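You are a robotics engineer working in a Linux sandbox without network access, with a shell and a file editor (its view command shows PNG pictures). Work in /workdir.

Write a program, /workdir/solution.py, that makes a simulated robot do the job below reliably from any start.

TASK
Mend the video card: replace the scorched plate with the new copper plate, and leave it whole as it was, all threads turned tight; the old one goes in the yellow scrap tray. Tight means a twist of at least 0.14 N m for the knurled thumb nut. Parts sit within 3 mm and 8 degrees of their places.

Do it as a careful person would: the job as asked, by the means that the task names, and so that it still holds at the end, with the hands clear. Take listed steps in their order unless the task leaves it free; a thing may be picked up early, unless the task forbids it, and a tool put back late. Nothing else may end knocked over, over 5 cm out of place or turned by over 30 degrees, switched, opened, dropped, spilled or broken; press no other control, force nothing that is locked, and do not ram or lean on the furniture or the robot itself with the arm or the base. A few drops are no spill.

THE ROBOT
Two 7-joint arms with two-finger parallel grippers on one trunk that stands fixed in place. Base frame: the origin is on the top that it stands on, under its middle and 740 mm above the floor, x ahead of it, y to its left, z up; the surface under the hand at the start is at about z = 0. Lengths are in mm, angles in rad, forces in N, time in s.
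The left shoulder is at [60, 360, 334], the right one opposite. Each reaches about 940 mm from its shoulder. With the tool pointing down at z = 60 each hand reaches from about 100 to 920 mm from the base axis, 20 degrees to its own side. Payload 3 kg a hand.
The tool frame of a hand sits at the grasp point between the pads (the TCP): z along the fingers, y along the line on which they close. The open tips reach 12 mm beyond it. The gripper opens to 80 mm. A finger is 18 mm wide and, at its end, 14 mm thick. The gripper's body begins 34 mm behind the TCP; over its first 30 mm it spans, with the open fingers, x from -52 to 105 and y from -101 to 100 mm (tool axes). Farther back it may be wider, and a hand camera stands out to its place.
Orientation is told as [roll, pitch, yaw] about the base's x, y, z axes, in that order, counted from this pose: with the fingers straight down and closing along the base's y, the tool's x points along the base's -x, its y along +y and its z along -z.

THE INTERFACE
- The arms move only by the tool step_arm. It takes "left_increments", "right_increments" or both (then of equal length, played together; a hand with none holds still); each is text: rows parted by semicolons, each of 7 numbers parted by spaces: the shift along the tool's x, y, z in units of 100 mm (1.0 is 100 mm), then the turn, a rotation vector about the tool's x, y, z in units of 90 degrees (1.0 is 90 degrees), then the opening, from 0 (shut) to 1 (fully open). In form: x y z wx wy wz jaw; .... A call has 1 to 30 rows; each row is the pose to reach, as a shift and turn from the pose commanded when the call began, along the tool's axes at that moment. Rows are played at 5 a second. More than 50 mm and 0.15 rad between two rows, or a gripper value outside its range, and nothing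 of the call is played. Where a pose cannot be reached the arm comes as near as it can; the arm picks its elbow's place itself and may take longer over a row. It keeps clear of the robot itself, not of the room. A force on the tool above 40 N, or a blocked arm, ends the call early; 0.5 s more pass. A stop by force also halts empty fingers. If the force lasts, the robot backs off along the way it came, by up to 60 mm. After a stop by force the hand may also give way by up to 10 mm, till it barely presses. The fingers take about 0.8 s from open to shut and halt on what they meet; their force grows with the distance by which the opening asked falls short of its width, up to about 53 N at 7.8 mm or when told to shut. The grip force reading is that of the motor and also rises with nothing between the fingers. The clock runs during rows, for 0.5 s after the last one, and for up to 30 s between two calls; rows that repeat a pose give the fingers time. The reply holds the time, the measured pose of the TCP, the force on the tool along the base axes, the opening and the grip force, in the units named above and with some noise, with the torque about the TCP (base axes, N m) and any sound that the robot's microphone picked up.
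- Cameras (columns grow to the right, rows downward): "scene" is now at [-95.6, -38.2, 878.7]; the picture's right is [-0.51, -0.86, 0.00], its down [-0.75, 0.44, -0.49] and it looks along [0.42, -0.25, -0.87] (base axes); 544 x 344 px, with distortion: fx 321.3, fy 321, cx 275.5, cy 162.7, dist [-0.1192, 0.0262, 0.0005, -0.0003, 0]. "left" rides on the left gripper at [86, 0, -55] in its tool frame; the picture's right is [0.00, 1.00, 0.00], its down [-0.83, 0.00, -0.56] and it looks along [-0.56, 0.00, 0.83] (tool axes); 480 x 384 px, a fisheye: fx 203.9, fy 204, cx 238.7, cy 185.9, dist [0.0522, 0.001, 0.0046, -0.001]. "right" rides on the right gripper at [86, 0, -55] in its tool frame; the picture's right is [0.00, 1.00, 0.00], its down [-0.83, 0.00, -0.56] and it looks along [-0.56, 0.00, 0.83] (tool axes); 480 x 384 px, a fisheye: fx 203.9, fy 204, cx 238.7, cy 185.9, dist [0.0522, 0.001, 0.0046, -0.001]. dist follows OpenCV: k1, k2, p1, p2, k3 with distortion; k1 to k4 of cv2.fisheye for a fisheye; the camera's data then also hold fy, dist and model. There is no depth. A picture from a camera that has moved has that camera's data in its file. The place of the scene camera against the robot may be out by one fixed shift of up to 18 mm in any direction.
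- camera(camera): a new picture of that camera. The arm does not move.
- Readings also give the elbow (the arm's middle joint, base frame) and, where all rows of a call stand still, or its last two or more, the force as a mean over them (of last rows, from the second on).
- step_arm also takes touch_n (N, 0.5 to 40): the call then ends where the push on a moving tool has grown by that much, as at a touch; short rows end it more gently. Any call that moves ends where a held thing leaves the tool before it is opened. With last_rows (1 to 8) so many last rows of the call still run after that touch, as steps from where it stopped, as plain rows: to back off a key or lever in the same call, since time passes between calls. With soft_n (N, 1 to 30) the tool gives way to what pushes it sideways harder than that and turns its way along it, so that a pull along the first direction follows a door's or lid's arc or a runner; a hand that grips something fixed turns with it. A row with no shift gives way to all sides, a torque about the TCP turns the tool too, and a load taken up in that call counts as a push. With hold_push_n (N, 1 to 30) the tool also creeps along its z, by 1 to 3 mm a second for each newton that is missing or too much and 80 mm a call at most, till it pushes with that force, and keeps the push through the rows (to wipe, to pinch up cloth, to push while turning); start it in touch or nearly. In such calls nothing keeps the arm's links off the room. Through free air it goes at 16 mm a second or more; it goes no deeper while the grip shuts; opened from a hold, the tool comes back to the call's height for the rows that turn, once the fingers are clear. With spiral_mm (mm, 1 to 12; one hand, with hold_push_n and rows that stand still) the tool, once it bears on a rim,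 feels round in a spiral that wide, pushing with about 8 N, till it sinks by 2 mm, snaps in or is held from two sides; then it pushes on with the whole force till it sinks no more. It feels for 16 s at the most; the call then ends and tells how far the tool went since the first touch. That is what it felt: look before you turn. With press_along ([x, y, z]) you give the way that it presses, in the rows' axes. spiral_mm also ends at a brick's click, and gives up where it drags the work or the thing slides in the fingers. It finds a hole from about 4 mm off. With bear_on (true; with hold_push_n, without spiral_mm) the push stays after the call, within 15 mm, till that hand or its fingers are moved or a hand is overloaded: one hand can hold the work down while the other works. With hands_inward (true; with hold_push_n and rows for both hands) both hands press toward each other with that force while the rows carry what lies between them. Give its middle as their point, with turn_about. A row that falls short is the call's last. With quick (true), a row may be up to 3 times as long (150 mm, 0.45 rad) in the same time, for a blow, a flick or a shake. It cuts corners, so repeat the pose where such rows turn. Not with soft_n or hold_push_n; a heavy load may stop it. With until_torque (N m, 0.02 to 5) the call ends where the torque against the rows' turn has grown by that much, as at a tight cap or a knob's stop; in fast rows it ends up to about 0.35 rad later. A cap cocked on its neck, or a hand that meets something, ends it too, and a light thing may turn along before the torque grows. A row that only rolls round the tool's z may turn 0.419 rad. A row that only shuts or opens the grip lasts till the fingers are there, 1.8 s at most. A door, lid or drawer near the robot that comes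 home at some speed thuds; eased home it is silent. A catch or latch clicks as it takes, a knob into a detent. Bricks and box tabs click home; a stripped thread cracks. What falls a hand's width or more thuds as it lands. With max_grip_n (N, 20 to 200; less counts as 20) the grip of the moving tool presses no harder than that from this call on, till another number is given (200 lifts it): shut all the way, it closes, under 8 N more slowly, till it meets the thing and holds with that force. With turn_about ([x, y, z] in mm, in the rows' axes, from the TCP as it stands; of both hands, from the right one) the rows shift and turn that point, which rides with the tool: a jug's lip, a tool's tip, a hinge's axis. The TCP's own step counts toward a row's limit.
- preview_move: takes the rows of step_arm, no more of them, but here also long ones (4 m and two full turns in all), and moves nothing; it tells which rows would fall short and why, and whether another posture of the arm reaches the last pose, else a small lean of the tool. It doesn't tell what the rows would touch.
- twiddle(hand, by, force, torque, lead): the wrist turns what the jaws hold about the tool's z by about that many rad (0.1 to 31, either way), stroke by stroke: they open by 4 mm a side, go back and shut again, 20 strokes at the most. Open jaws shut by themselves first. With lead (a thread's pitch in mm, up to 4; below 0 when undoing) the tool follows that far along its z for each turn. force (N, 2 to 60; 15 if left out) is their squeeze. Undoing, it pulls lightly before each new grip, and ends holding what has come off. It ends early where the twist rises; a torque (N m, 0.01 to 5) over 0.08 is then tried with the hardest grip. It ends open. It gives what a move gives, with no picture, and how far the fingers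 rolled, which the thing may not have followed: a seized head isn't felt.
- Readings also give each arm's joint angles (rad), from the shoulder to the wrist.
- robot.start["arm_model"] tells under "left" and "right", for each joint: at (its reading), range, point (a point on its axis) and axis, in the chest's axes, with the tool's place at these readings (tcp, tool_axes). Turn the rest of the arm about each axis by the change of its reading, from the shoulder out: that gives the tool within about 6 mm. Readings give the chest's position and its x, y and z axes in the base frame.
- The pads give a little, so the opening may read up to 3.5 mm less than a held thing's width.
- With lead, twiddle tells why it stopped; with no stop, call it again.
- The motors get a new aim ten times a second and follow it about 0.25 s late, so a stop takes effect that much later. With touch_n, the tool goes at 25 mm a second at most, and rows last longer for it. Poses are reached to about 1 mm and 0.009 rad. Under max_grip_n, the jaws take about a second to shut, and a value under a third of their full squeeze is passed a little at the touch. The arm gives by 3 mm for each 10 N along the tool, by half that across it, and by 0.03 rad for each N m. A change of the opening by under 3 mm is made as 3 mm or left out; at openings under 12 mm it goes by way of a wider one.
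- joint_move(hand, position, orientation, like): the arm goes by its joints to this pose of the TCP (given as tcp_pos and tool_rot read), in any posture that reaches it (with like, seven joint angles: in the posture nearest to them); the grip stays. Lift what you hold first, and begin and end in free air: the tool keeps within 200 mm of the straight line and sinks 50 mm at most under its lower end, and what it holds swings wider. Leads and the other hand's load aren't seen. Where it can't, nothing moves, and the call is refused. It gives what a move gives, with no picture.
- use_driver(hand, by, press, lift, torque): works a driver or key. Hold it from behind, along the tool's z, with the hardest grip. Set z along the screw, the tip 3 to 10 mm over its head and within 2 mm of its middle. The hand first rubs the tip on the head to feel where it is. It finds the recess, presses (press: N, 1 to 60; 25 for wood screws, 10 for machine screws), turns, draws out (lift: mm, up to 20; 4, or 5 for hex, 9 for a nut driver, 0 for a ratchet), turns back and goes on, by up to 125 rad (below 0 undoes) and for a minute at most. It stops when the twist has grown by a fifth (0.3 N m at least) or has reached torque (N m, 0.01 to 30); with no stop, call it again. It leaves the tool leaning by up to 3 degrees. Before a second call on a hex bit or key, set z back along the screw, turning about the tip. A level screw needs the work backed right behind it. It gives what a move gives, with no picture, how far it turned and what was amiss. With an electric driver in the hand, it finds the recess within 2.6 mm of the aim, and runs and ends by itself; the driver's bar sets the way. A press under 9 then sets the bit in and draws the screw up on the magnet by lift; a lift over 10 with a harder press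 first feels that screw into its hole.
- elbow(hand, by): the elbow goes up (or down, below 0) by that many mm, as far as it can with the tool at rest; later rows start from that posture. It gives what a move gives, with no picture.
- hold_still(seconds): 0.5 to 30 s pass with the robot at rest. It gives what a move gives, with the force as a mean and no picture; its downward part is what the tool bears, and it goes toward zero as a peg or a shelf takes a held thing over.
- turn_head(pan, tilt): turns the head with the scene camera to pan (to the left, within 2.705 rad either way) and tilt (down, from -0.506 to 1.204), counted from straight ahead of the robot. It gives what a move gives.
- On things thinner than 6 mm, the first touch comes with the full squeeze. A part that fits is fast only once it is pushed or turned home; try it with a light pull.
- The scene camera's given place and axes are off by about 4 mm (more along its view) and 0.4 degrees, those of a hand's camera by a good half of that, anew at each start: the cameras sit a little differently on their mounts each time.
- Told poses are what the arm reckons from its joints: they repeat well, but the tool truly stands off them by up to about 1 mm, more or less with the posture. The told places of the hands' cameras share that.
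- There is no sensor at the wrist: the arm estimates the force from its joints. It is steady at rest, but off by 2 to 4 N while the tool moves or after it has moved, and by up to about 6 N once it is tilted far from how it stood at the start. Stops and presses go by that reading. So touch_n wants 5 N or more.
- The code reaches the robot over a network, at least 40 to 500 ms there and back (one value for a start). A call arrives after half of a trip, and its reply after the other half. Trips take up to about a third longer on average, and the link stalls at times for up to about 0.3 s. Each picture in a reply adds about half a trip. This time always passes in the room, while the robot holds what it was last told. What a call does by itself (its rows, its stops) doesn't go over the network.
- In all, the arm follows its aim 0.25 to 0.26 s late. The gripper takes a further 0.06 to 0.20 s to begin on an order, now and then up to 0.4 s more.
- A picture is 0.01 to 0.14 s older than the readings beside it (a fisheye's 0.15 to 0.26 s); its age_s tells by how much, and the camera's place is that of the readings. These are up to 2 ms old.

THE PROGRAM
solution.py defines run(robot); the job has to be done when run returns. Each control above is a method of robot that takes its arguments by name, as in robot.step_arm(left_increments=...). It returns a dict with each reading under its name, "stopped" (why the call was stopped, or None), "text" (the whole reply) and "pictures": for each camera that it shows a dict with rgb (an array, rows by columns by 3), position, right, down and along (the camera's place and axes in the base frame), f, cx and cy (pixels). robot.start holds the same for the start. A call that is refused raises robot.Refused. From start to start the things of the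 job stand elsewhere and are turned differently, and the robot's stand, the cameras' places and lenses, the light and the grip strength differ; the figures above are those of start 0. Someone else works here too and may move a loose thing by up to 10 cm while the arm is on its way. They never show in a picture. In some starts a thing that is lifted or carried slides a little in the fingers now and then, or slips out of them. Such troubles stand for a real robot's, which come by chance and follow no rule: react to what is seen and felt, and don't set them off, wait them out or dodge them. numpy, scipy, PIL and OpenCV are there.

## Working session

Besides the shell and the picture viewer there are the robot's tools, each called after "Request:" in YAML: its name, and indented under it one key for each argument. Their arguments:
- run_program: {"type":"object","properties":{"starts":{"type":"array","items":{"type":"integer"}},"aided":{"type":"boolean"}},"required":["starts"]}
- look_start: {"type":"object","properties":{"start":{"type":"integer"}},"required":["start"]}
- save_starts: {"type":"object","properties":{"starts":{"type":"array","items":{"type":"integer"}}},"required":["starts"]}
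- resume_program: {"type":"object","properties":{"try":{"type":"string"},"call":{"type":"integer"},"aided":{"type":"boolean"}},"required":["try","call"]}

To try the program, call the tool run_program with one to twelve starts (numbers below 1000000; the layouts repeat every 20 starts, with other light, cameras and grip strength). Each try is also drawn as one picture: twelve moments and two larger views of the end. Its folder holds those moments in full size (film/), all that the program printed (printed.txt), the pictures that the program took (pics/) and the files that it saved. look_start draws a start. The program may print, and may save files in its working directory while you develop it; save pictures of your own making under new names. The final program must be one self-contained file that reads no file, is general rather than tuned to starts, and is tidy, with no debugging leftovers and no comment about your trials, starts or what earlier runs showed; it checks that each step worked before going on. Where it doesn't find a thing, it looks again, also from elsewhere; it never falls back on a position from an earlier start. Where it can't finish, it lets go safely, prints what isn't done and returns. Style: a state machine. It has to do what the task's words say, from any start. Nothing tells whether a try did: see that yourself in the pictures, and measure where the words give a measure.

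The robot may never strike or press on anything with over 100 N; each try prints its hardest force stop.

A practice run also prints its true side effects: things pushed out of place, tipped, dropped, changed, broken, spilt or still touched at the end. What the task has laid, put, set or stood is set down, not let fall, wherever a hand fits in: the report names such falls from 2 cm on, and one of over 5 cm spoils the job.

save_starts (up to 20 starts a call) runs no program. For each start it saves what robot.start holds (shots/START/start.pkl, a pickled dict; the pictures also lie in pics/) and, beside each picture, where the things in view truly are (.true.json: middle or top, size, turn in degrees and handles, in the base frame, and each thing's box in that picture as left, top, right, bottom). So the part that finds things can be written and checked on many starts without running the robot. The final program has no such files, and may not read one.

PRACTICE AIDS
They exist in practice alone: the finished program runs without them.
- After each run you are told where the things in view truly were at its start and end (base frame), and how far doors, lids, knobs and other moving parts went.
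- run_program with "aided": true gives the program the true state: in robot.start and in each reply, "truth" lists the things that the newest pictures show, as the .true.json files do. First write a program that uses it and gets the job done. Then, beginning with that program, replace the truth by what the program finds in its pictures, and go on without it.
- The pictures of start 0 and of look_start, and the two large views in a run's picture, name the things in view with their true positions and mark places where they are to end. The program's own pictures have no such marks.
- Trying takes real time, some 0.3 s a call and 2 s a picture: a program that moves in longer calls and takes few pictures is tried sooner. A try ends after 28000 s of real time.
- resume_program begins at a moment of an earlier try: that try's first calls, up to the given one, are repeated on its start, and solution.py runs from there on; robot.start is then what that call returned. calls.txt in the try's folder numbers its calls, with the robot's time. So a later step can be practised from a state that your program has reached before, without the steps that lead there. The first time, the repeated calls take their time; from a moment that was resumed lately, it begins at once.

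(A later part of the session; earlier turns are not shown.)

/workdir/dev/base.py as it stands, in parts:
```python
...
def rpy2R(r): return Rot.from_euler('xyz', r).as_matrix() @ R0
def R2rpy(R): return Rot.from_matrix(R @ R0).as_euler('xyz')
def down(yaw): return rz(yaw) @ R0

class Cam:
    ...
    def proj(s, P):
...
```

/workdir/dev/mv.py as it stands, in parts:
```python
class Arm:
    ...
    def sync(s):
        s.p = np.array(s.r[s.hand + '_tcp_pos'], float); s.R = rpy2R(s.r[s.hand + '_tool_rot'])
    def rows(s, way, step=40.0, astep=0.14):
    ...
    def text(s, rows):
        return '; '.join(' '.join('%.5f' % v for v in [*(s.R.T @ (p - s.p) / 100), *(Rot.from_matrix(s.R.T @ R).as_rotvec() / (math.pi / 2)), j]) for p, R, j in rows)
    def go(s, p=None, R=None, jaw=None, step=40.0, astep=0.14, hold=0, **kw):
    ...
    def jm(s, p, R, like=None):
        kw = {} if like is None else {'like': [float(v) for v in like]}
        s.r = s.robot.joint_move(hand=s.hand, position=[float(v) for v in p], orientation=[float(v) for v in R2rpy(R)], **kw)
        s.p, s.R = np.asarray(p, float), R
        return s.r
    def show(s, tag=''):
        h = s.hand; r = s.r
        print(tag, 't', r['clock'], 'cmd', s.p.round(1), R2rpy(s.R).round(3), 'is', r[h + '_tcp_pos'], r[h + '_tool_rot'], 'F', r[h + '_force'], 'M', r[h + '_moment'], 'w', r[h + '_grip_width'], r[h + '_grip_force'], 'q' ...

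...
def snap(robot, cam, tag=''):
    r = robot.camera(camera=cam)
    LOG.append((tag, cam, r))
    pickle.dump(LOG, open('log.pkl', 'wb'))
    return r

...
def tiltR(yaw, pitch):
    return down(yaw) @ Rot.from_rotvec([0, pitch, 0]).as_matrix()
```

View /workdir/runs/006_start7/film.png

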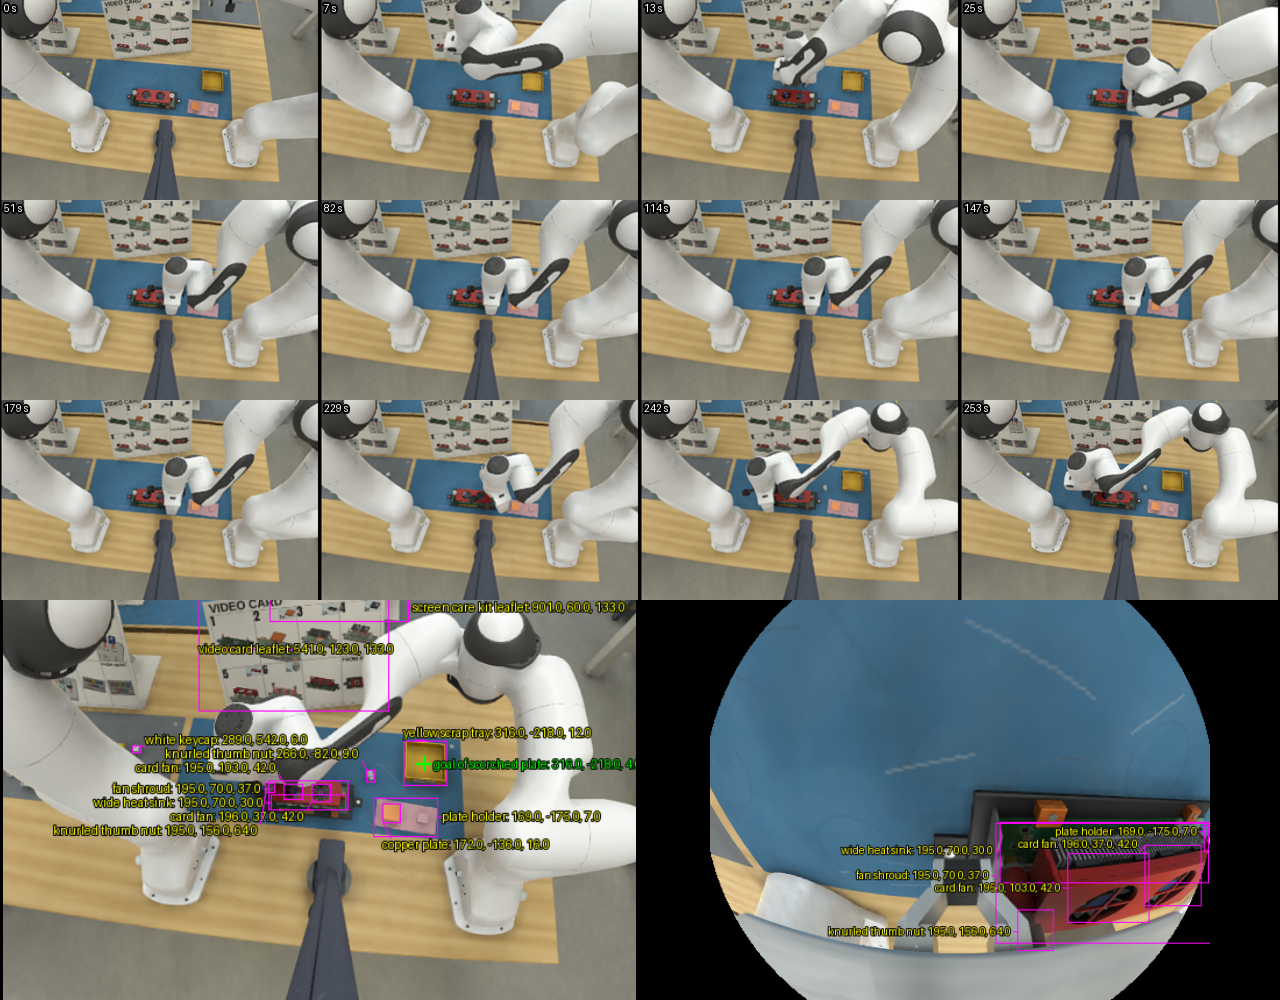

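```bash
cd /workdir; cat > dev/kin_fit.py <<'EOF'
import sys,re; sys.path.insert(0,'dev')
from base import *
DH=[(0,333,0),(0,0,-90),(0,316,90),(82.5,0,90),(-82.5,384,-90),(0,0,90),(88,0,90)]
def fk(q,hand,tz=207,o7=None):
    s=1 if hand=='right' else -1
    th=[s*q[0],q[1],s*q[2],-q[3],s*q[4],math.pi-q[5],s*(q[6]+math.pi/4)]
    T=np.eye(4); T[:3,3]=[60,-360*s,1]
    for (a,d,al),t in zip(DH,th):
        ca,sa,c,sn=math.cos(math.radians(al)),math.sin(math.radians(al)),math.cos(t),math.sin(t)
        T=T@np.array([[c,-sn,0,a],[sn*ca,c*ca,-sa,-d*sa],[sn*sa,c*sa,ca,d*ca],[0,0,0,1]])
    return T
for i in range(6):
    s=pickle.load(open(f'shots/{i}/start.pkl','rb'))
    for h in ('left','right'):
        T=fk(s[h+'_joint angles'],h); R=rpy2R(s[h+'_tool_rot'])
        print(i,h,(T[:3,:3].T@(np.array(s[h+'_tcp_pos'])-T[:3,3])).round(1),Rot.from_matrix(T[:3,:3].T@R).as_rotvec().round(3))
for f in ('runs/004_start7/printed.txt','runs/006_start7/printed.txt'):
  for l in open(f):
    m=re.search(r'is (\[.*?\]) (\[.*?\]) F.* q (\[.*\])',l)
    if m:
        p,r,q=[eval(g) for g in m.groups()]; T=fk(q,'right')
        print((T[:3,:3].T@(np.array(p)-T[:3,3])).round(1),Rot.from_matrix(T[:3,:3].T@rpy2R(r)).as_rotvec().round(3),q)
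EOF
python3 dev/kin_fit.py
```

```text
0 left [ 3.000e-01 -2.000e-01  2.072e+02] [ 0.    -0.    -2.355]
0 right [  0.3  -0.6 207. ] [2.000e-03 1.000e-03 2.356e+00]
1 left [ 7.000e-01 -2.000e-01  2.068e+02] [-0.000e+00  1.000e-03 -2.357e+00]
1 right [  0.4   0.3 207.1] [-1.000e-03  0.000e+00  2.355e+00]
2 left [0.000e+00 1.000e-01 2.066e+02] [-2.000e-03 -1.000e-03 -2.358e+00]
2 right [  0.6  -0.4 206.3] [ 3.000e-03 -2.000e-03  2.357e+00]
3 left [-2.000e-01  1.000e-01  2.072e+02] [ 1.000e-03 -1.000e-03 -2.356e+00]
3 right [-1.000e-01 -1.000e-01  2.071e+02] [-1.000e-03 -2.000e-03  2.358e+00]
4 left [ 1.000e-01 -2.000e-01  2.064e+02] [-1.000e-03  1.000e-03 -2.356e+00]
4 right [1.000e-01 1.000e-01 2.073e+02] [-1.000e-03  1.000e-03  2.356e+00]
5 left [  0.4  -0.3 206.8] [-1.000e-03  1.000e-03 -2.356e+00]
5 right [ 4.00e-01 -1.00e-01  2.07e+02] [1.000e-03 0.000e+00 2.356e+00]
[ -0.6   0.5 207.5] [-1.000e-03  1.000e-03  2.357e+00] [0.49, -0.15, 0.661, 2.436, 0.124, 0.827, 1.061]
[  0.4   0.6 207.5] [-0.     0.004  2.357] [0.532, 0.134, 0.698, 2.56, -0.187, 0.483, 1.391]
[ 1.000e-01 -4.000e-01  2.065e+02] [ 1.000e-03 -1.000e-03  2.357e+00] [0.565, 0.25, 0.606, 2.532, -0.346, 0.426, 1.473]
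[  0.7   0.5 207.7] [0.    0.003 2.357] [0.665, 0.375, 0.562, 2.335, -0.405, 0.518, 1.55]
[  1.  -0. 207.] [1.000e-03 2.000e-03 2.358e+00] [0.475, 0.11, 0.658, 2.719, -0.201, 0.34, 1.318]
[  0.7   0.3 207.6] [-1.000e-03  3.000e-03  2.359e+00] [0.527, 0.279, 0.562, 2.475, -0.346, 0.45, 1.382]
[ -0.    0.3 207. ] [1.000e-03 1.000e-03 2.357e+00] [0.436, 0.225, 0.775, 2.552, -0.361, 0.457, 0.723]
[ -0.5  -0.  207. ] [1.000e-03 0.000e+00 2.354e+00] [0.274, 0.274, 0.92, 2.543, -0.494, 0.482, 0.052]
[  0.4  -0.4 206.9] [ 1.000e-03 -0.000e+00  2.357e+00] [0.054, 0.089, 1.119, 2.742, -0.236, 0.372, -0.178]
[ -0.8   0.3 207.5] [-2.000e-03 -0.000e+00  2.356e+00] [0.431, 0.422, 0.824, 2.34, -0.585, 0.586, 0.145]
[-2.000e-01  3.000e-01  2.071e+02] [-1.000e-03  2.000e-03  2.356e+00] [0.094, 0.374, 1.08, 2.524, -0.679, 0.539, -0.653]
[ -0.4   0.4 207.2] [-0.     0.     2.358] [-0.012, 0.476, 1.175, 2.508, -0.841, 0.607, -1.281]
[-1.000e-01 -4.000e-01  2.074e+02] [ 2.000e-03 -1.000e-03  2.357e+00] [-0.035, 0.487, 1.161, 2.487, -0.843, 0.618, -1.323]
[  0.3  -0.4 207.2] [1.000e-03 1.000e-03 2.355e+00] [-0.11, 0.504, 1.168, 2.435, -0.812, 0.661, -1.438]
[ -0.4   0.3 206.9] [-1.000e-03  0.000e+00  2.358e+00] [-0.625, 0.494, 1.799, 2.395, -0.6, 0.958, -1.564]
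[-1.000e-01  1.000e-01  2.075e+02] [-1.000e-03  2.000e-03  2.355e+00] [-0.536, 1.265, 1.442, 2.688, -1.56, 1.234, -3.637]
[1.000e-01 1.200e+00 2.072e+02] [-2.000e-03  2.000e-03  2.355e+00] [-0.524, 1.332, 1.396, 2.67, -1.627, 1.271, -3.632]
[-3.000e-01 -1.000e-01  2.071e+02] [0.000e+00 1.000e-03 2.358e+00] [-0.508, 1.244, 1.388, 2.669, -1.588, 1.19, -3.643]
[-4.000e-01 -2.000e-01  2.071e+02] [-0.000e+00 -2.000e-03  2.356e+00] [0.11, 1.438, 1.323, 2.042, -1.581, 1.281, -2.831]
[-2.00e-01  4.00e-01  2.07e+02] [ 1.000e-03 -0.000e+00  2.357e+00] [0.115, 1.44, 1.323, 2.039, -1.581, 1.281, -3.643]
[ -0.5   0.9 206.7] [-1.000e-03  1.000e-03  2.357e+00] [0.089, 1.449, 1.326, 2.016, -1.569, 1.293, -1.101]
[-4.000e-01  2.000e-01  2.071e+02] [ 1.000e-03 -1.000e-03  2.357e+00] [0.091, 1.445, 1.325, 2.016, -1.573, 1.293, -1.091]
```

```bash
cd /workdir; cat > dev/kin.py <<'EOF'

SIDE = {'right': 1.0, 'left': -1.0}
DH = [(0, 0, 0), (0, 0, -1), (0, 316, 1), (82.5, 0, 1), (-82.5, 384, -1), (0, 0, 1), (88, 0, 1)]
TOOL_LEN = 207.0
Q_LO = np.array([-2.862, -1.728, -2.862, 0.105, -2.862, -0.576, -3.648])
Q_HI = np.array([2.862, 1.728, 2.862, 3.037, 2.862, 3.124, 2.077])
def shoulder(hand): return np.array([60.0, -360.0 * SIDE[hand], 334.0])
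def wrap(a): return (a + np.pi) % (2 * np.pi) - np.pi
def rzs(t):
    t = np.asarray(t, float); M = np.zeros(t.shape + (3, 3)); c, s = np.cos(t), np.sin(t)
    M[..., 0, 0] = c; M[..., 1, 1] = c; M[..., 0, 1] = -s; M[..., 1, 0] = s; M[..., 2, 2] = 1
    return M
def rxq(k): return np.array([[1.0, 0, 0], [0, 1 - abs(k), -k], [0, k, 1 - abs(k)]])
def frames(hand, q):
    q = np.asarray(q, float); s = SIDE[hand]
    th = [s * q[..., 0], q[..., 1], s * q[..., 2], -q[..., 3], s * q[..., 4], np.pi - q[..., 5], s * (q[..., 6] + np.pi)]
    R = np.broadcast_to(np.eye(3), q.shape[:-1] + (3, 3)); p = np.broadcast_to(shoulder(hand), q.shape[:-1] + (3,))
    out = []
    for (a, d, k), t in zip(DH, th):
        p = p + R @ np.array([a, -d * k, 0.0]); R = R @ rxq(k) @ rzs(t); out.append((p, R))
    out.append((p + R[..., 2] * TOOL_LEN, R))
    return out
def ik(hand, p, R, q7):
    s = SIDE[hand]; q7 = np.atleast_1d(np.asarray(q7, float))
    R6 = R @ rzs(-s * (q7 + np.pi)) @ rxq(-1)
    o6 = np.asarray(p) - R[:, 2] * TOOL_LEN - 88 * R6[..., 0]
    v = np.einsum('nij,ni->nj', R6, shoulder(hand) - o6)
    l1, l2 = math.hypot(316, 82.5), math.hypot(384, 82.5)
    c = (l1 * l1 + l2 * l2 - (v * v).sum(-1)) / (2 * l1 * l2)
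    q4 = np.pi + math.atan2(82.5, 316) + math.atan2(82.5, 384) - np.arccos(np.clip(c, -1, 1))
    ux = 82.5 - 82.5 * np.cos(q4) + 316 * np.sin(q4); uz = -384 - 316 * np.cos(q4) - 82.5 * np.sin(q4)
    s5 = v[:, 2] / ux; ok = (np.abs(c) < 1) & (np.abs(s5) < 1); out = []
    a5 = np.arcsin(np.clip(s5, -1, 1))
    for t5 in (a5, wrap(np.pi - a5)):
        t6 = np.arctan2(uz, ux * np.cos(t5)) - np.arctan2(v[:, 1], v[:, 0])
        M = R6 @ rzs(-t6) @ rxq(-1) @ rzs(-t5) @ rxq(1) @ rzs(q4) @ rxq(-1)
        t2 = np.arccos(np.clip(M[:, 2, 2], -1, 1))
        for g in (1, -1):
            t1 = np.arctan2(g * M[:, 1, 2], g * M[:, 0, 2]); t3 = np.arctan2(g * M[:, 2, 1], -g * M[:, 2, 0])
            out.append(np.stack([s * t1, g * t2, s * t3, q4, s * t5, wrap(np.pi - t6 - 1.27) + 1.27, q7], -1)[ok])
    q = np.concatenate(out)
    return q[((q > Q_LO) & (q < Q_HI)).all(-1)]

LINKS = [
    [(0, -80, 0, 58), (0, -30, 0, 60), (0, -10, -60, 58), (0, 0, -120, 58), (0, 0, -170, 58)],
    [(0, 0, 30, 60), (0, 0, 80, 58), (0, -60, 15, 58), (0, -120, 0, 58), (0, -170, 0, 58)],
    [(0, 0, -60, 55), (0, 0, -100, 58), (40, 25, -35, 55), (82, 60, 0, 55), (82, 20, 0, 55)],
    [(0, 0, 20, 55), (0, 0, 60, 55), (-40, 35, 25, 55), (-82, 95, 0, 58), (-82, 60, 0, 55)],
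    [(0, 0, -220, 58), (0, 45, -180, 48), (0, 75, -135, 35), (0, 85, -95, 35), (0, 90, -55, 38), (0, 55, 0, 50), (0, 80, 0, 50)],
    [(0, 0, 0, 50), (0, 0, -15, 48), (45, 15, 0, 50), (88, 35, 0, 48), (88, -10, 0, 48)],
    [],
    [(0, 0, -130, 46)] + [(0, y, z, 31) for y in (-72, -36, 0, 36, 72) for z in (-80, -60)] + [(86, 0, -58, 24), (70, 0, -90, 18), (45, 0, -115, 22)],
]
def spheres(hand, q):
    C, r, n = [], [], []
    for i, ((p, R), L) in enumerate(zip(frames(hand, q), LINKS)):
        if L:
            L = np.array(L, float); C.append(p[..., None, :] + np.einsum('...ij,kj->...ki', R, L[:, :3])); r.append(L[:, 3]); n += [i] * len(L)
    return np.concatenate(C, -2), np.concatenate(r), np.array(n)
EOF
cat > dev/t1.py <<'EOF'
exec(open('dev/base.py').read()+open('dev/kin.py').read())
ims=[]
for i in (16,9,10,3):
    s=pickle.load(open(f'shots/{i}/start.pkl','rb')); c=Cam(s['pictures']['scene'])
    im=cv2.resize(c.rgb[:,:,::-1],None,fx=1.5,fy=1.5)
    for h in ('left','right'):
        q=np.array(s[h+'_joint angles']); p,R=frames(h,q)[-1]
        print((p-s[h+'_tcp_pos']).round(1),R2rpy(R).round(3),np.abs(ik(h,p,R,q[6])-q).max(1).min())
        C,r,n=spheres(h,q)
        for a,b in zip(C,r):
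            z=(a-c.pos)@c.R[2]
            if z>100 and np.abs((a-c.pos)@c.R[0]/z)<1.2 and np.abs((a-c.pos)@c.R[1]/z)<.9:
                u=c.proj(a)*1.5; cv2.circle(im,(int(u[0]),int(u[1])),int(1.5*b*c.f[0]/z*0.93),(0,255,0),1)
    ims.append(im)
cv2.imwrite('tmp/a.png',np.vstack([np.hstack(ims[:2]),np.hstack(ims[2:])]))
EOF
python3 dev/t1.py
```

```text
[-0.7 -0.7 -0.2] [-0.     0.001  0.   ] 7.216449660063518e-16
[ 0.3 -0.4  0.4] [ 0.003 -0.    -0.002] 4.440892098500626e-16
[ 0.1 -0.2  0.5] [ 0.001 -0.    -0.002] 6.661338147750939e-16
[0.5 0.1 0.3] [ 0.001 -0.001 -0.001] 6.661338147750939e-16
[-0.  -0.3  0.1] [-0.001  0.     0.   ] 1.7763568394002505e-15
[-0.2  0.   0.3] [-0.    -0.     0.002] 3.3306690738754696e-16
[0.  0.2 0.2] [ 0.001 -0.     0.   ] 1.5543122344752192e-15
[-0.  -0.1  0.1] [-0.001 -0.002 -0.   ] 2.255140518769849e-16
```

View /workdir/tmp/a.png

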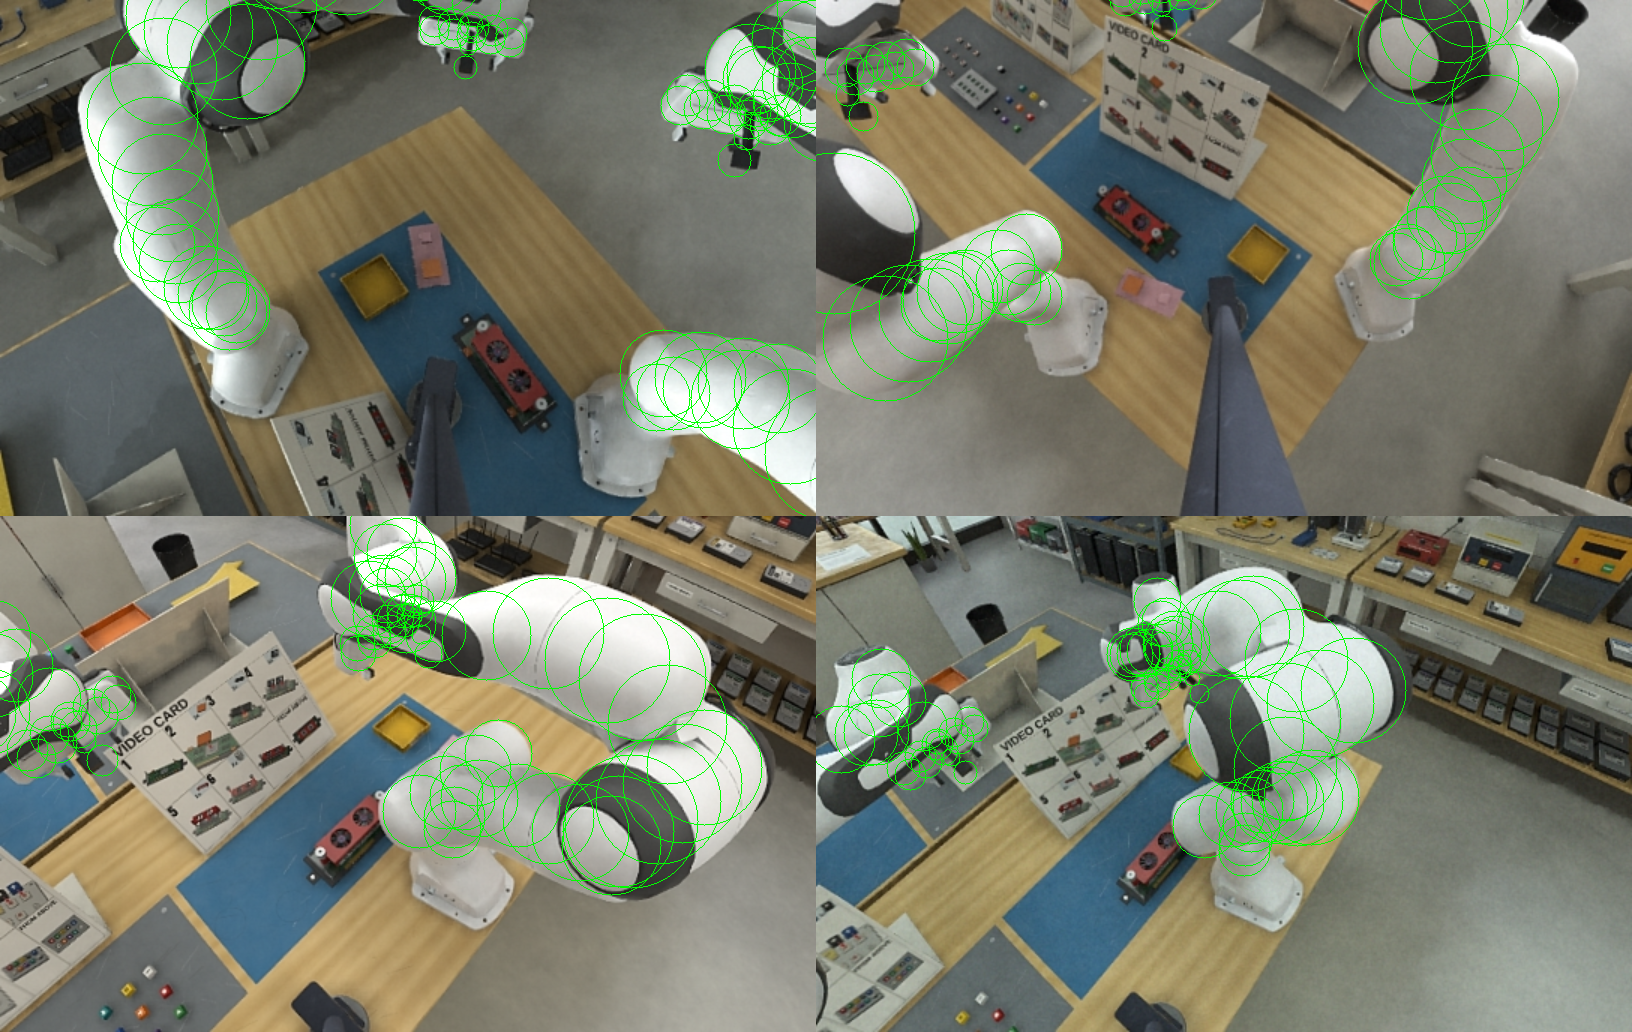

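```bash
cd /workdir; cat > dev/t2.py <<'EOF'
exec(open('dev/base.py').read()+open('dev/kin.py').read())
np.set_printoptions(linewidth=200,suppress=True)
BASE=np.array([(0,0,55,74),(-70,0,50,78),(0,0,105,62),(-50,0,85,58)],float)
MAST=np.array([(0,0,25,55),(0,0,70,42)]+[(-(z-90)*0.2,0,z,30) for z in range(110,900,35)],float)
def clear(hand,q):
    C,r,n=spheres(hand,q)
    d=np.linalg.norm(C[:,:,None]-C[:,None],axis=-1)-r[:,None]-r
    m=(n[:,None]<=1)&(n>=4)|(n[:,None]==2)&(n>=5)
    self_=d[:,m].min(1)
    B=np.concatenate([BASE+[60,360,0,0],BASE+[60,-360,0,0]])
    b=(np.linalg.norm(C[:,n>=2,None]-B[:,:3],axis=-1)-r[n>=2,None]-B[:,3]).min((1,2))
    ms=(np.linalg.norm(C[:,:,None]-MAST[:,:3],axis=-1)-r[:,None]-MAST[:,3]).min((1,2))
    o=shoulder('left' if hand=='right' else 'right'); O=np.array([[*o[:2],z,60] for z in (160,210,270)]+[[*o,135]])
    ot=(np.linalg.norm(C[:,:,None]-O[:,:3],axis=-1)-r[:,None]-O[:,3]).min((1,2))
    tb=(C[:,(n>=2)&(n<7),2]-r[(n>=2)&(n<7)]).min(1)-80
    return np.stack([self_,b,ms,ot,tb],1)
Q7=np.arange(-3.6,2.05,0.03)
def best(hand,p,yaws):
    res=None
    for y in yaws:
        q=ik(hand,np.array(p,float),down(y),Q7)
        if not len(q): continue
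        c=clear(hand,q); jm=np.minimum(q-Q_LO,Q_HI-q).min(1)
        sc=np.minimum(c.min(1),jm*200)
        i=sc.argmax()
        if res is None or sc[i]>res[0]: res=(round(sc[i]),round(math.degrees(y)),q[i].round(2),c[i].round())
    return res
done=set()
for i in range(20):
    T={}
    for t in json.load(open(f'shots/{i}/pics/000_scene.true.json'))['things']:
        if 'centre' in t: T.setdefault(t['name'],[]).append(t)
    c=T['fan shroud'][0]; cy=math.radians(c['yaw']); pl=T['copper plate'][0]
    jobs=[('plate',pl['centre'][:2]+[22],[math.radians(pl['yaw']+k*90) for k in range(4)])]
    if tuple(c['centre']) not in done:
        done.add(tuple(c['centre']))
        jobs+=[('nut',n['centre'][:2]+[68],np.arange(0,6.28,0.5)) for n in T['knurled thumb nut']]
        jobs+=[('stack',c['centre'][:2]+[36],[cy,cy+math.pi]),('stackup',c['centre'][:2]+[90],[cy,cy+math.pi]),('chip',c['centre'][:2]+[27],[cy,cy+math.pi]),('chip90',c['centre'][:2]+[27],[cy+math.pi/2,cy-math.pi/2])]
    for nm,p,ys in jobs:
        for h in ('left','right'):
            r=best(h,p,ys)
            if r and r[0]>-30: print(i,nm,p,h,*r)
EOF
python3 dev/t2.py
```

```text
0 plate [193.0, -496.0, 22] right 43 113 [-0.98  0.3  -0.04  2.82 -2.63 -0.02 -0.36] [ 84.  74. 272. 486.  91.]
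0 nut [245.0, -194.0, 68] left 67 0 [ 0.64  0.64  0.59  2.05 -0.61  0.63  1.65] [186. 108. 191.  67. 137.]
0 nut [245.0, -194.0, 68] right 57 29 [ 0.25  0.26  0.64  2.68  2.58 -0.29 -2.22] [ 88.  81. 182. 326. 137.]
0 nut [245.0, -366.0, 68] left 4 0 [ 1.03  1.03  0.43  1.25 -0.45  0.96  1.53] [232.  15. 130.   4. 137.]
0 nut [245.0, -366.0, 68] right 34 201 [ 0.44  0.13 -0.66  2.87 -2.69 -0.19 -1.02] [ 60.  80. 209. 456. 137.]
0 stack [245.0, -280.0, 36] left 26 90 [-2.33 -0.89 -2.6   1.68 -0.62  0.75 -3.06] [214.  39. 190.  26. 105.]
0 stack [245.0, -280.0, 36] right 39 90 [ 0.44  0.25  0.21  2.82  2.52 -0.09 -3.45] [ 58.  39. 209. 417. 105.]
0 stackup [245.0, -280.0, 90] left 19 -90 [-2.55 -0.91 -2.31  1.69 -0.82  0.92  0.18] [213.  53. 212.  19. 159.]
0 stackup [245.0, -280.0, 90] right 33 -90 [-0.62  0.14  1.19  2.83  2.69 -0.29 -0.57] [ 33.  53. 244. 428. 159.]
0 chip [245.0, -280.0, 27] left 29 -90 [ 1.46  0.81 -0.19  1.7   0.23  0.65 -0.42] [213.  37.  55.  29.  96.]
0 chip [245.0, -280.0, 27] right 37 90 [ 0.58  0.28  0.1   2.83  2.44 -0.04 -3.33] [ 61.  37. 212. 413.  96.]
0 chip90 [245.0, -280.0, 27] left 29 0 [ 0.86  0.88  0.47  1.68 -0.56  0.72  1.62] [214.  33. 178.  29.  96.]
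0 chip90 [245.0, -280.0, 27] right 48 -180 [ 0.51  0.29  0.11  2.79  2.61 -0.06  1.14] [ 95.  83. 210. 426.  96.]
1 plate [211.0, -490.0, 22] right 48 165 [-0.56  0.31  0.07  2.8   2.61 -0.04  0.3 ] [ 92.  77. 240. 461.  91.]
2 plate [218.0, -487.0, 22] right 50 -87 [-0.54  0.31  0.08  2.79  2.61 -0.05 -1.56] [ 79.  54. 239. 460.  91.]
3 plate [219.0, -485.0, 22] right 50 169 [-0.53  0.31  0.08  2.79  2.61 -0.05  0.27] [ 95.  78. 238. 459.  91.]
4 plate [104.0, 174.0, 22] left 44 107 [ 1.52  0.3   0.04  2.82  2.64 -0.03  0.78] [ 85.  88.  49. 282.  91.]
4 plate [104.0, 174.0, 22] right 21 107 [-2.76 -1.07 -2.08  2.12 -1.33  0.91  0.42] [180.  88.  59.  21.  91.]
4 nut [319.0, 255.0, 68] left 47 258 [ 0.81  0.31 -0.56  2.57 -2.63 -0.34  1.14] [121. 116. 221. 457. 137.]
4 nut [319.0, 255.0, 68] right 98 29 [ 0.41  1.04  0.93  1.66 -0.98  0.97  1.2 ] [215. 135. 208.  98. 137.]
4 nut [197.0, 134.0, 68] left 52 0 [ 0.57  0.29  0.6   2.63  2.6  -0.32 -1.47] [118. 114.  73. 236. 137.]
4 nut [197.0, 134.0, 68] right 82 286 [ 0.35  0.64  0.87  2.28 -0.89  0.62 -3.09] [164.  98. 106.  82. 137.]
4 stack [258.0, 194.0, 36] left 73 -135 [ 0.9   0.35 -0.38  2.64 -2.5  -0.21  0.69] [104.  86. 225. 378. 105.]
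4 stack [258.0, 194.0, 36] right 81 45 [ 0.91  0.64  0.3   2.03 -0.37  0.51  0.69] [188.  86. 145.  81. 105.]
4 stackup [258.0, 194.0, 90] left 41 -135 [ 1.38  0.23 -0.82  2.65 -2.66 -0.37  0.9 ] [ 98.  99. 205. 351. 159.]
4 stackup [258.0, 194.0, 90] right 75 45 [ 0.44  0.7   0.8   2.03 -0.75  0.74  0.93] [188.  99. 168.  75. 159.]
4 chip [258.0, 194.0, 27] left 79 45 [ 0.83  0.37 -0.32  2.64 -2.47 -0.18 -2.49] [106.  84. 166. 384.  96.]
4 chip [258.0, 194.0, 27] right 83 45 [ 0.85  0.68  0.36  2.02 -0.46  0.52  0.75] [189.  84. 147.  83.  96.]
4 chip90 [258.0, 194.0, 27] left 79 -225 [ 0.83  0.37 -0.32  2.64 -2.46 -0.18 -0.93] [121. 155. 173. 385.  96.]
4 chip90 [258.0, 194.0, 27] right 83 -225 [ 1.1   0.64  0.12  2.04 -0.16  0.47 -1.02] [187. 155. 140.  83.  96.]
5 plate [92.0, -108.0, 22] left 41 93 [ 0.77  0.57  0.59  2.39 -0.89  0.4  -2.52] [152.  74.  41.  80.  91.]
5 plate [92.0, -108.0, 22] right 41 93 [ 1.53  0.36 -0.34  2.72 -2.18 -0.14  1.77] [104.  74.  41. 283.  91.]
5 nut [195.0, 156.0, 68] left 58 0 [ 0.49  0.25  0.67  2.7   2.56 -0.29 -1.44] [100.  97.  80. 260. 137.]
5 nut [195.0, 156.0, 68] right 63 0 [ 1.07  0.44  0.22  2.27 -0.22  0.45  1.47] [165.  97.  80.  63. 137.]
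5 nut [195.0, -16.0, 68] left 91 201 [-0.34  1.08  1.33  2.58 -1.49  1.03 -0.63] [129. 223. 114. 187. 137.]
5 nut [195.0, -16.0, 68] right 60 286 [-0.    0.33  1.    2.74 -0.92  0.35 -3.15] [ 61. 191.  70. 217. 137.]
5 stack [195.0, 70.0, 36] left 53 90 [-0.41  0.73  1.15  2.77 -1.55  0.66 -2.55] [104. 195.  71. 271. 105.]
5 stack [195.0, 70.0, 36] right 71 -90 [ 0.57  0.48  0.56  2.48 -0.78  0.35 -2.88] [142. 150.  71. 142. 105.]
5 stackup [195.0, 70.0, 90] left 40 -90 [-0.7   0.91  1.47  2.84 -1.43  0.92  0.48] [ 91. 162.  89. 268. 159.]
5 stackup [195.0, 70.0, 90] right 89 90 [ 0.11  0.48  1.04  2.5  -0.86  0.56  0.3 ] [130. 207.  89. 137. 159.]
5 chip [195.0, 70.0, 27] left 55 90 [-0.07  0.48  0.86  2.76 -1.44  0.37 -2.55] [105. 193.  69. 272.  96.]
5 chip [195.0, 70.0, 27] right 69 -90 [ 0.63  0.49  0.5   2.47 -0.78  0.33 -2.88] [143. 148.  69. 143.  96.]
5 chip90 [195.0, 70.0, 27] left 56 -180 [-0.22  0.59  0.99  2.76 -1.51  0.48 -0.96] [106. 153. 119. 272.  96.]
5 chip90 [195.0, 70.0, 27] right 96 -180 [ 0.47  0.55  0.64  2.45 -0.94  0.4  -1.2 ] [145. 153. 103. 143.  96.]
6 plate [77.0, 213.0, 22] left 6 143 [ 0.78  0.27  0.27  2.98 -2.5   0.12 -0.24] [ 30.   6.  83. 288.  91.]
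6 plate [77.0, 213.0, 22] right -19 -127 [ 1.6   0.62 -0.06  2.09  0.08  0.43 -2.58] [182.   3.  17. -19.  91.]
7 plate [172.0, -136.0, 22] left 77 175 [ 1.1   0.52  0.2   2.32 -0.32  0.33 -1.65] [160.  82. 112.  77.  91.]
7 plate [172.0, -136.0, 22] right 75 175 [ 1.17  0.37 -0.25  2.66 -2.48 -0.15  0.36] [106.  82. 112. 328.  91.]
8 plate [191.0, -140.0, 22] left 82 184 [ 0.85  0.58  0.39  2.27 -0.57  0.39 -1.35] [165.  98. 120.  82.  91.]
8 plate [191.0, -140.0, 22] right 78 184 [ 1.12  0.38 -0.27  2.65 -2.46 -0.16  0.12] [121.  98. 120. 337.  91.]
9 plate [96.0, 203.0, 22] left 24 62 [ 0.96  0.27  0.09  2.91 -2.62  0.05 -1.53] [ 52.  24.  70. 275.  91.]
9 plate [96.0, 203.0, 22] right -7 -118 [ 0.98  0.69  0.48  2.09 -0.64  0.51 -2.28] [183.  16.  42.  -7.  91.]
10 plate [218.0, -531.0, 22] right 66 92 [-0.84  0.35 -0.19  2.71 -2.53 -0.11 -0.09] [112.  91. 261. 476.  91.]
11 plate [142.0, -541.0, 22] right 48 108 [-1.    0.31  0.07  2.8   2.62 -0.04  0.84] [ 92.  95. 273. 487.  91.]
11 nut [245.0, -294.0, 68] left 15 0 [-2.36 -0.87 -2.54  1.64 -0.63  0.83  1.65] [217.  35. 194.  15. 137.]
11 nut [245.0, -294.0, 68] right 40 344 [-0.13  0.16  0.66  2.84  2.66 -0.21 -1.86] [ 60.  52. 216. 443. 137.]
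11 nut [245.0, -466.0, 68] right 49 286 [-1.01  0.19  0.68  2.79  2.61 -0.23 -1.68] [ 83.  78. 274. 488. 137.]
11 stack [245.0, -380.0, 36] left 11 90 [-2.18 -1.2  -2.54  1.1  -0.66  1.03 -3.12] [235.  17. 139.  11. 105.]
11 stack [245.0, -380.0, 36] right 17 -90 [-0.17  0.25 -0.12  2.83 -2.74 -0.07 -2.25] [ 35.  17. 218. 448. 105.]
11 stackup [245.0, -380.0, 90] left 3 90 [-2.29 -1.18 -2.33  1.13 -0.83  1.15 -3.06] [234.  30. 171.   3. 159.]
11 stackup [245.0, -380.0, 90] right 12 -90 [-1.26  0.1   1.29  2.86  2.79 -0.27 -1.2 ] [ 12.  30. 277. 507. 159.]
11 chip [245.0, -380.0, 27] left 14 90 [-2.13 -1.19 -2.62  1.09 -0.58  1.   -3.15] [235.  14. 128.  14.  96.]
11 chip [245.0, -380.0, 27] right 14 90 [-0.5   0.26  0.05  2.9  -2.36  0.02  0.33] [ 39.  14. 236. 458.  96.]
11 chip90 [245.0, -380.0, 27] left 14 -180 [ 1.06  1.16  0.42  1.1  -0.47  0.97 -1.62] [235.  83. 115.  14.  96.]
11 chip90 [245.0, -380.0, 27] right 40 -180 [-0.27  0.28 -0.06  2.84 -2.65 -0.03 -0.81] [ 80.  83. 222. 450.  96.]
12 plate [171.0, -115.0, 22] left 91 166 [ 0.92  0.52  0.34  2.37 -0.54  0.33 -1.65] [154.  95. 116.  95.  91.]
12 plate [171.0, -115.0, 22] right 77 166 [ 1.27  0.4  -0.31  2.6  -2.47 -0.19  0.57] [119.  95. 116. 305.  91.]
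13 plate [145.0, -585.0, 22] right 70 152 [-1.19  0.36 -0.21  2.69 -2.51 -0.13 -1.53] [115.  97. 277. 501.  91.]
14 plate [145.0, -593.0, 22] right 74 114 [-1.17  0.37 -0.24  2.67 -2.48 -0.14 -0.9 ] [118. 144. 277. 500.  91.]
15 plate [219.0, -79.0, 22] left 91 150 [ 1.06  0.45  0.12  2.46 -0.22  0.24 -2.28] [144. 147. 146. 147.  91.]
15 plate [219.0, -79.0, 22] right 58 240 [-0.04  0.47  0.77  2.75 -1.43  0.32 -2.1 ] [ 58. 134.  86. 289.  91.]
15 nut [-36.0, -185.0, 68] left 18 344 [-2.14 -0.63 -2.43  2.15 -0.72  0.61  1.95] [177.  30.  48.  18. 137.]
15 nut [-36.0, -185.0, 68] right 34 258 [-0.38 -0.18  2.2   2.87 -2.42 -0.22 -0.24] [ 35.  70.  34. 288. 137.]
15 nut [86.0, -63.0, 68] left 47 143 [-2.27 -0.29 -2.6   2.62 -0.49  0.32 -1.92] [125. 146.  47. 116. 137.]
15 nut [86.0, -63.0, 68] right 41 143 [ 1.89  0.35 -0.53  2.51 -2.65 -0.37  1.56] [138. 146.  47. 182. 137.]
15 stack [25.0, -124.0, 36] left 9 45 [ 1.3   0.46  0.28  2.4  -0.39  0.32 -3.57] [150.  80.   9.  62. 105.]
15 stack [25.0, -124.0, 36] right 9 45 [-1.2  -0.29  2.62  2.82 -2.02 -0.16 -3.6 ] [ 56.  80.   9. 282. 105.]
15 stackup [25.0, -124.0, 90] left 13 225 [ 0.49  0.62  1.06  2.37 -0.95  0.67 -0.06] [154.  98.  13.  56. 159.]
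15 stackup [25.0, -124.0, 90] right 13 225 [-0.5  -0.24  2.03  2.74 -2.5  -0.36  0.15] [ 76.  98.  13. 230. 159.]
15 chip [25.0, -124.0, 27] left 6 225 [-1.93 -0.5  -2.79  2.38 -0.53  0.33 -0.33] [153.  84.   6.  64.  96.]
15 chip [25.0, -124.0, 27] right 6 225 [ 1.39  0.26 -0.03  2.88 -1.82 -0.01 -0.75] [ 62.  84.   6. 305.  96.]
15 chip90 [25.0, -124.0, 27] left 34 135 [ 0.48  0.93  1.04  2.29 -1.32  0.79 -1.44] [163.  80.  34.  64.  96.]
15 chip90 [25.0, -124.0, 27] right 34 135 [ 1.72  0.3  -0.3   2.8  -2.07 -0.1   1.14] [ 79.  80.  34. 282.  96.]
16 plate [278.0, 55.0, 22] left 86 290 [-0.39  0.78  1.04  2.6  -1.48  0.66  0.72] [126. 196. 134. 291.  91.]
16 plate [278.0, 55.0, 22] right 91 290 [ 0.08  0.73  0.85  2.36 -1.16  0.58 -3.18] [152. 196. 134. 198.  91.]
16 nut [35.0, -185.0, 68] left -5 344 [ 1.69  0.45 -0.06  2.23  0.06  0.46  1.29] [169.  24.  22.  -5. 137.]
16 nut [35.0, -185.0, 68] right 30 143 [ 2.2   0.12 -0.67  2.89 -2.71 -0.17  1.74] [ 48.  32.  73. 286. 137.]
16 nut [156.0, -63.0, 68] left 100 172 [ 0.14  0.58  1.04  2.52 -1.06  0.57 -1.2 ] [137. 147. 100. 130. 137.]
16 nut [156.0, -63.0, 68] right 37 258 [ 0.88  0.37  0.49  2.46  2.68 -0.39  0.42] [144. 214.  41. 166. 137.]
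16 stack [95.0, -124.0, 36] left 16 225 [ 1.34  0.44  0.13  2.41 -0.19  0.3  -0.72] [149. 103.  16.  62. 105.]
16 stack [95.0, -124.0, 36] right 16 225 [ 1.51  0.23 -0.43  2.93 -1.64 -0.09 -1.2 ] [ 35.  93.  16. 305. 105.]
16 stackup [95.0, -124.0, 90] left 31 45 [ 0.49  0.5   0.93  2.39 -0.79  0.58 -3.45] [151.  96.  31.  56. 159.]
16 stackup [95.0, -124.0, 90] right 31 45 [-0.88 -0.21  2.14  2.72 -2.59 -0.35 -3.18] [ 81.  96.  31. 252. 159.]
16 chip [95.0, -124.0, 27] left 14 225 [ 0.56  0.71  0.81  2.32 -1.08  0.57 -0.12] [160. 102.  14.  64.  96.]
16 chip [95.0, -124.0, 27] right 14 225 [ 0.59  0.28  0.42  2.91 -1.75  0.12 -1.17] [ 48.  90.  14. 307.  96.]
16 chip90 [95.0, -124.0, 27] left 64 135 [ 0.95  0.53  0.45  2.37 -0.66  0.36 -1.95] [154.  84.  82.  64.  96.]
16 chip90 [95.0, -124.0, 27] right 68 135 [ 1.47  0.34 -0.24  2.7  -2.52 -0.14  1.41] [105.  84.  82. 272.  96.]
17 plate [117.0, -570.0, 22] right 58 110 [-1.23  0.33  0.13  2.75  2.57 -0.08  0.69] [107. 114. 277. 504.  91.]
18 plate [179.0, -531.0, 22] right 53 -99 [-0.85  0.32  0.1   2.77  2.59 -0.06 -1.62] [ 89.  62. 261. 477.  91.]
18 nut [245.0, -244.0, 68] left 37 0 [ 1.52  0.65 -0.25  1.88  0.25  0.64  1.11] [200.  68.  68.  37. 137.]
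18 nut [245.0, -244.0, 68] right 52 344 [ 1.05  0.2  -0.67  2.78 -2.6  -0.24 -3.  ] [ 83.  80. 212. 436. 137.]
18 nut [245.0, -416.0, 68] left 7 86 [-2.19 -1.57 -1.82  0.67 -1.37  1.42 -3.18] [231.  33. 140.   7. 123.]
18 nut [245.0, -416.0, 68] right 39 143 [-0.77  0.15  0.65  2.84  2.67 -0.2   0.99] [ 68.  90. 255. 472. 137.]
18 stack [245.0, -330.0, 36] left 13 -90 [-2.18 -0.98 -2.7   1.44 -0.5   0.83 -0.  ] [226.  19. 150.  13. 105.]
18 stack [245.0, -330.0, 36] right 19 -90 [ 0.24  0.24  0.14  2.84  2.63 -0.07 -0.69] [ 37.  19. 208. 450. 105.]
18 stackup [245.0, -330.0, 90] left 4 90 [-2.17 -0.87 -2.72  1.48 -0.42  0.89 -3.18] [224.  32. 149.   4. 159.]
18 stackup [245.0, -330.0, 90] right 14 -90 [-1.85 -0.1   1.87  2.86 -2.79 -0.27 -1.89] [ 14.  32. 251. 500. 159.]
18 chip [245.0, -330.0, 27] left 15 90 [ 0.63  1.27  0.97  1.38 -1.11  1.08 -2.91] [228.  16. 213.  15.  96.]
18 chip [245.0, -330.0, 27] right 16 90 [ 0.06  0.29 -0.06  2.81 -2.77 -0.05  1.2 ] [ 41.  16. 210. 447.  96.]
18 chip90 [245.0, -330.0, 27] left 15 -180 [-2.36 -1.1  -2.45  1.41 -0.8   0.92 -1.44] [227.  83. 193.  15.  96.]
18 chip90 [245.0, -330.0, 27] right 41 -180 [ 0.01  0.28 -0.06  2.83 -2.65 -0.04 -0.54] [ 82.  83. 212. 447.  96.]
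19 plate [113.0, -136.0, 22] left 58 -91 [ 1.14  0.52  0.26  2.34 -0.42  0.32  0.18] [157. 122.  58.  58.  91.]
19 plate [113.0, -136.0, 22] right 58 -91 [ 1.29  0.33 -0.19  2.75 -2.39 -0.09 -1.2 ] [107. 122.  58. 307.  91.]
19 nut [195.0, 56.0, 68] left 52 258 [-0.61  1.07  1.37  2.78 -1.56  1.03  0.33] [103. 179.  82. 255. 137.]
19 nut [195.0, 56.0, 68] right 113 172 [-0.16  0.93  1.25  2.47 -1.35  0.89 -0.87] [113. 179. 121. 150. 137.]
19 nut [195.0, -116.0, 68] left 97 0 [ 1.6   0.37 -0.27  2.4   0.26  0.39  1.11] [151. 126. 103.  97. 137.]
19 nut [195.0, -116.0, 68] right 47 344 [ 1.49  0.31 -0.56  2.58 -2.62 -0.34 -2.4 ] [121. 117.  90. 305. 137.]
19 stack [195.0, -30.0, 36] left 56 90 [-0.1   0.85  1.11  2.52 -1.4   0.75 -2.55] [137. 184.  56. 178. 105.]
19 stack [195.0, -30.0, 36] right 56 90 [-0.54  1.4   1.28  2.68 -1.76  1.29  0.57] [ 57. 161.  56. 233. 105.]
19 stackup [195.0, -30.0, 90] left 75 90 [-0.06  0.42  1.14  2.62 -0.88  0.51 -2.85] [124. 196.  75. 174. 159.]
19 stackup [195.0, -30.0, 90] right 45 -90 [-0.31  0.23  1.31  2.81 -0.71  0.35 -3.03] [ 46. 197.  75. 222. 159.]
19 chip [195.0, -30.0, 27] left 55 -90 [ 1.37  0.36 -0.08  2.64  0.2   0.15 -0.48] [122. 232.  55. 179.  96.]
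19 chip [195.0, -30.0, 27] right 55 -90 [-0.49  1.29  1.24  2.67 -1.74  1.18 -2.55] [ 62. 162.  55. 235.  96.]
19 chip90 [195.0, -30.0, 27] left 96 -180 [ 0.09  0.67  0.92  2.52 -1.27  0.54 -1.02] [137. 188. 119. 179.  96.]
19 chip90 [195.0, -30.0, 27] right 72 -180 [ 0.07  0.51  0.83  2.68 -1.31  0.38 -1.02] [ 74. 162. 119. 235.  96.]
```

```bash
cd /workdir; sed -n '/^BASE=/,/^    return res/p' dev/t2.py > dev/t2lib.py; cat > dev/ex4.py <<'EOF'
import time
def run(robot):
    t0 = time.time(); print('real start', t0)
    def tj(a, p, R, like, tag):
        t = time.time(); c = a.r['clock']
        try:
            r = a.jm(p, R, like); a.show(tag); print('     like', np.round(like, 3), 'dt', round(r['clock'] - c, 1), 'real', round(time.time() - t, 1), '|', r['stopped'], r['text'].split('\n')[-1][:100])
            return True
        except robot.Refused as e:
            print(tag, 'REFUSED', e); return False
    def near(a, p, R):
        q = ik(a.hand, np.array(p, float), R, Q7); return q[np.abs(q - a.r[a.hand + '_joint angles']).sum(1).argmin()]
    if robot.start['right_tcp_pos'][1] < -400:
        a = Arm(robot, 'right')
        y = down(-math.pi / 2)
        q = best('right', [245, -380, 130], [-math.pi / 2]); print(q)
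        q0 = np.array([-0.17, 0.25, -0.12, 2.83, -2.74, -0.07, -2.25])
        def nq(p, R, q0):
            q = ik('right', np.array(p, float), R, Q7); return q[np.abs(q - q0).sum(1).argmin()]
        tj(a, [300, -420, 250], y, nq([300, -420, 250], y, [-0.17, 0., -0.12, 2.6, -1.5, 0.3, -2.25]), 'side')
        tj(a, [260, -380, 110], y, nq([260, -380, 110], y, q0), 'flip')
        tj(a, [245, -380, 100], y, nq([245, -380, 100], y, q0), 'flip2')
        print(robot.preview_move(right_increments=a.text(a.rows([([245, -380, 36], y, 1)], 10)))['text'])
        a.go([245, -380, 70], step=15); a.show('down'); print(a.r['text'].split('\n')[-1]); a.sync()
        a.go([245, -380, 36], y, step=15); a.show('down'); print(a.r['text'].split('\n')[-1]); a.sync()
        snap(robot, 'right'); snap(robot, 'scene')
        tj(a, [245, -380, 50], y, nq([245, -380, 50], y, q0), 'jm low')
        a.go([245, -380, 110], y, step=15); a.show('up'); a.sync()
        for yy in (-1.57, -2.5):
            tj(a, [245, -294, 110], down(yy), near(a, [245, -294, 110], down(yy)), 'nut')
        a.go([245, -294, 68], jaw=0.45, step=15); a.show('down'); a.sync()
        q = np.array(a.r['right_joint angles'])
        for d in (1.0, 2.0, 3.0, 4.0, 0.0):
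            qq = q + [0, 0, 0, 0, 0, 0, d * (1 if q[6] < -0.8 else -1)]; p, R = frames('right', qq)[-1]
            tj(a, [245, -294, 68], down(R2rpy(R)[2]), qq, 'roll')
        for d in (1, 2, 3, 0, 3, 0):
            a.go(R=down(-2.5 - d * (1 if q[6] < -0.8 else -1)), astep=0.4) if d in (1, 2) else None
            a.show('step roll'); print(a.r['text'].split('\n')[-1]); a.sync()
            if d == 2: break
        a.go([245, -294, 110]); a.sync()
        tj(a, [330, -294, 5], a.R, near(a, [330, -294, 5], a.R), 'table')
    else:
        a = Arm(robot, 'right')
        def view(pos, R, tag):
            q = ik('right', np.array(pos, float), R, Q7); c = clear('right', q).min(1); jm = np.minimum(q - Q_LO, Q_HI - q).min(1)
            sc = np.minimum(np.minimum(c, jm * 200), 50) - 10 * np.abs(q - a.r['right_joint angles']).sum(1)
            if tj(a, pos, R, q[sc.argmax()], tag): snap(robot, 'right', tag)
        a.go([380, -183, 335])
        view([200, -100, 300], tiltR(2.6, -0.6), 'mast')
        view([150, -100, 200], tiltR(2.6, -0.6), 'mast')
        view([0, -130, 200], tiltR(1.57, -0.6), 'mast')
        view([0, -130, 130], tiltR(1.57, -0.6), 'mast')
        view([-30, -130, 330], tiltR(1.57, -0.8), 'mast')
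        view([150, 0, 330], tiltR(3.14, -0.8), 'mast')
        view([130, 0, 150], tiltR(3.14, -0.6), 'mast')
        view([300, 0, 300], down(3.14), 'mast')
        view([541, 123, 200], down(3.14), 'into leaflet')
    print('real end', time.time())
EOF
cat dev/base.py dev/mv.py dev/kin.py dev/t2lib.py dev/ex4.py > solution.py
```

```text
(no output)
```

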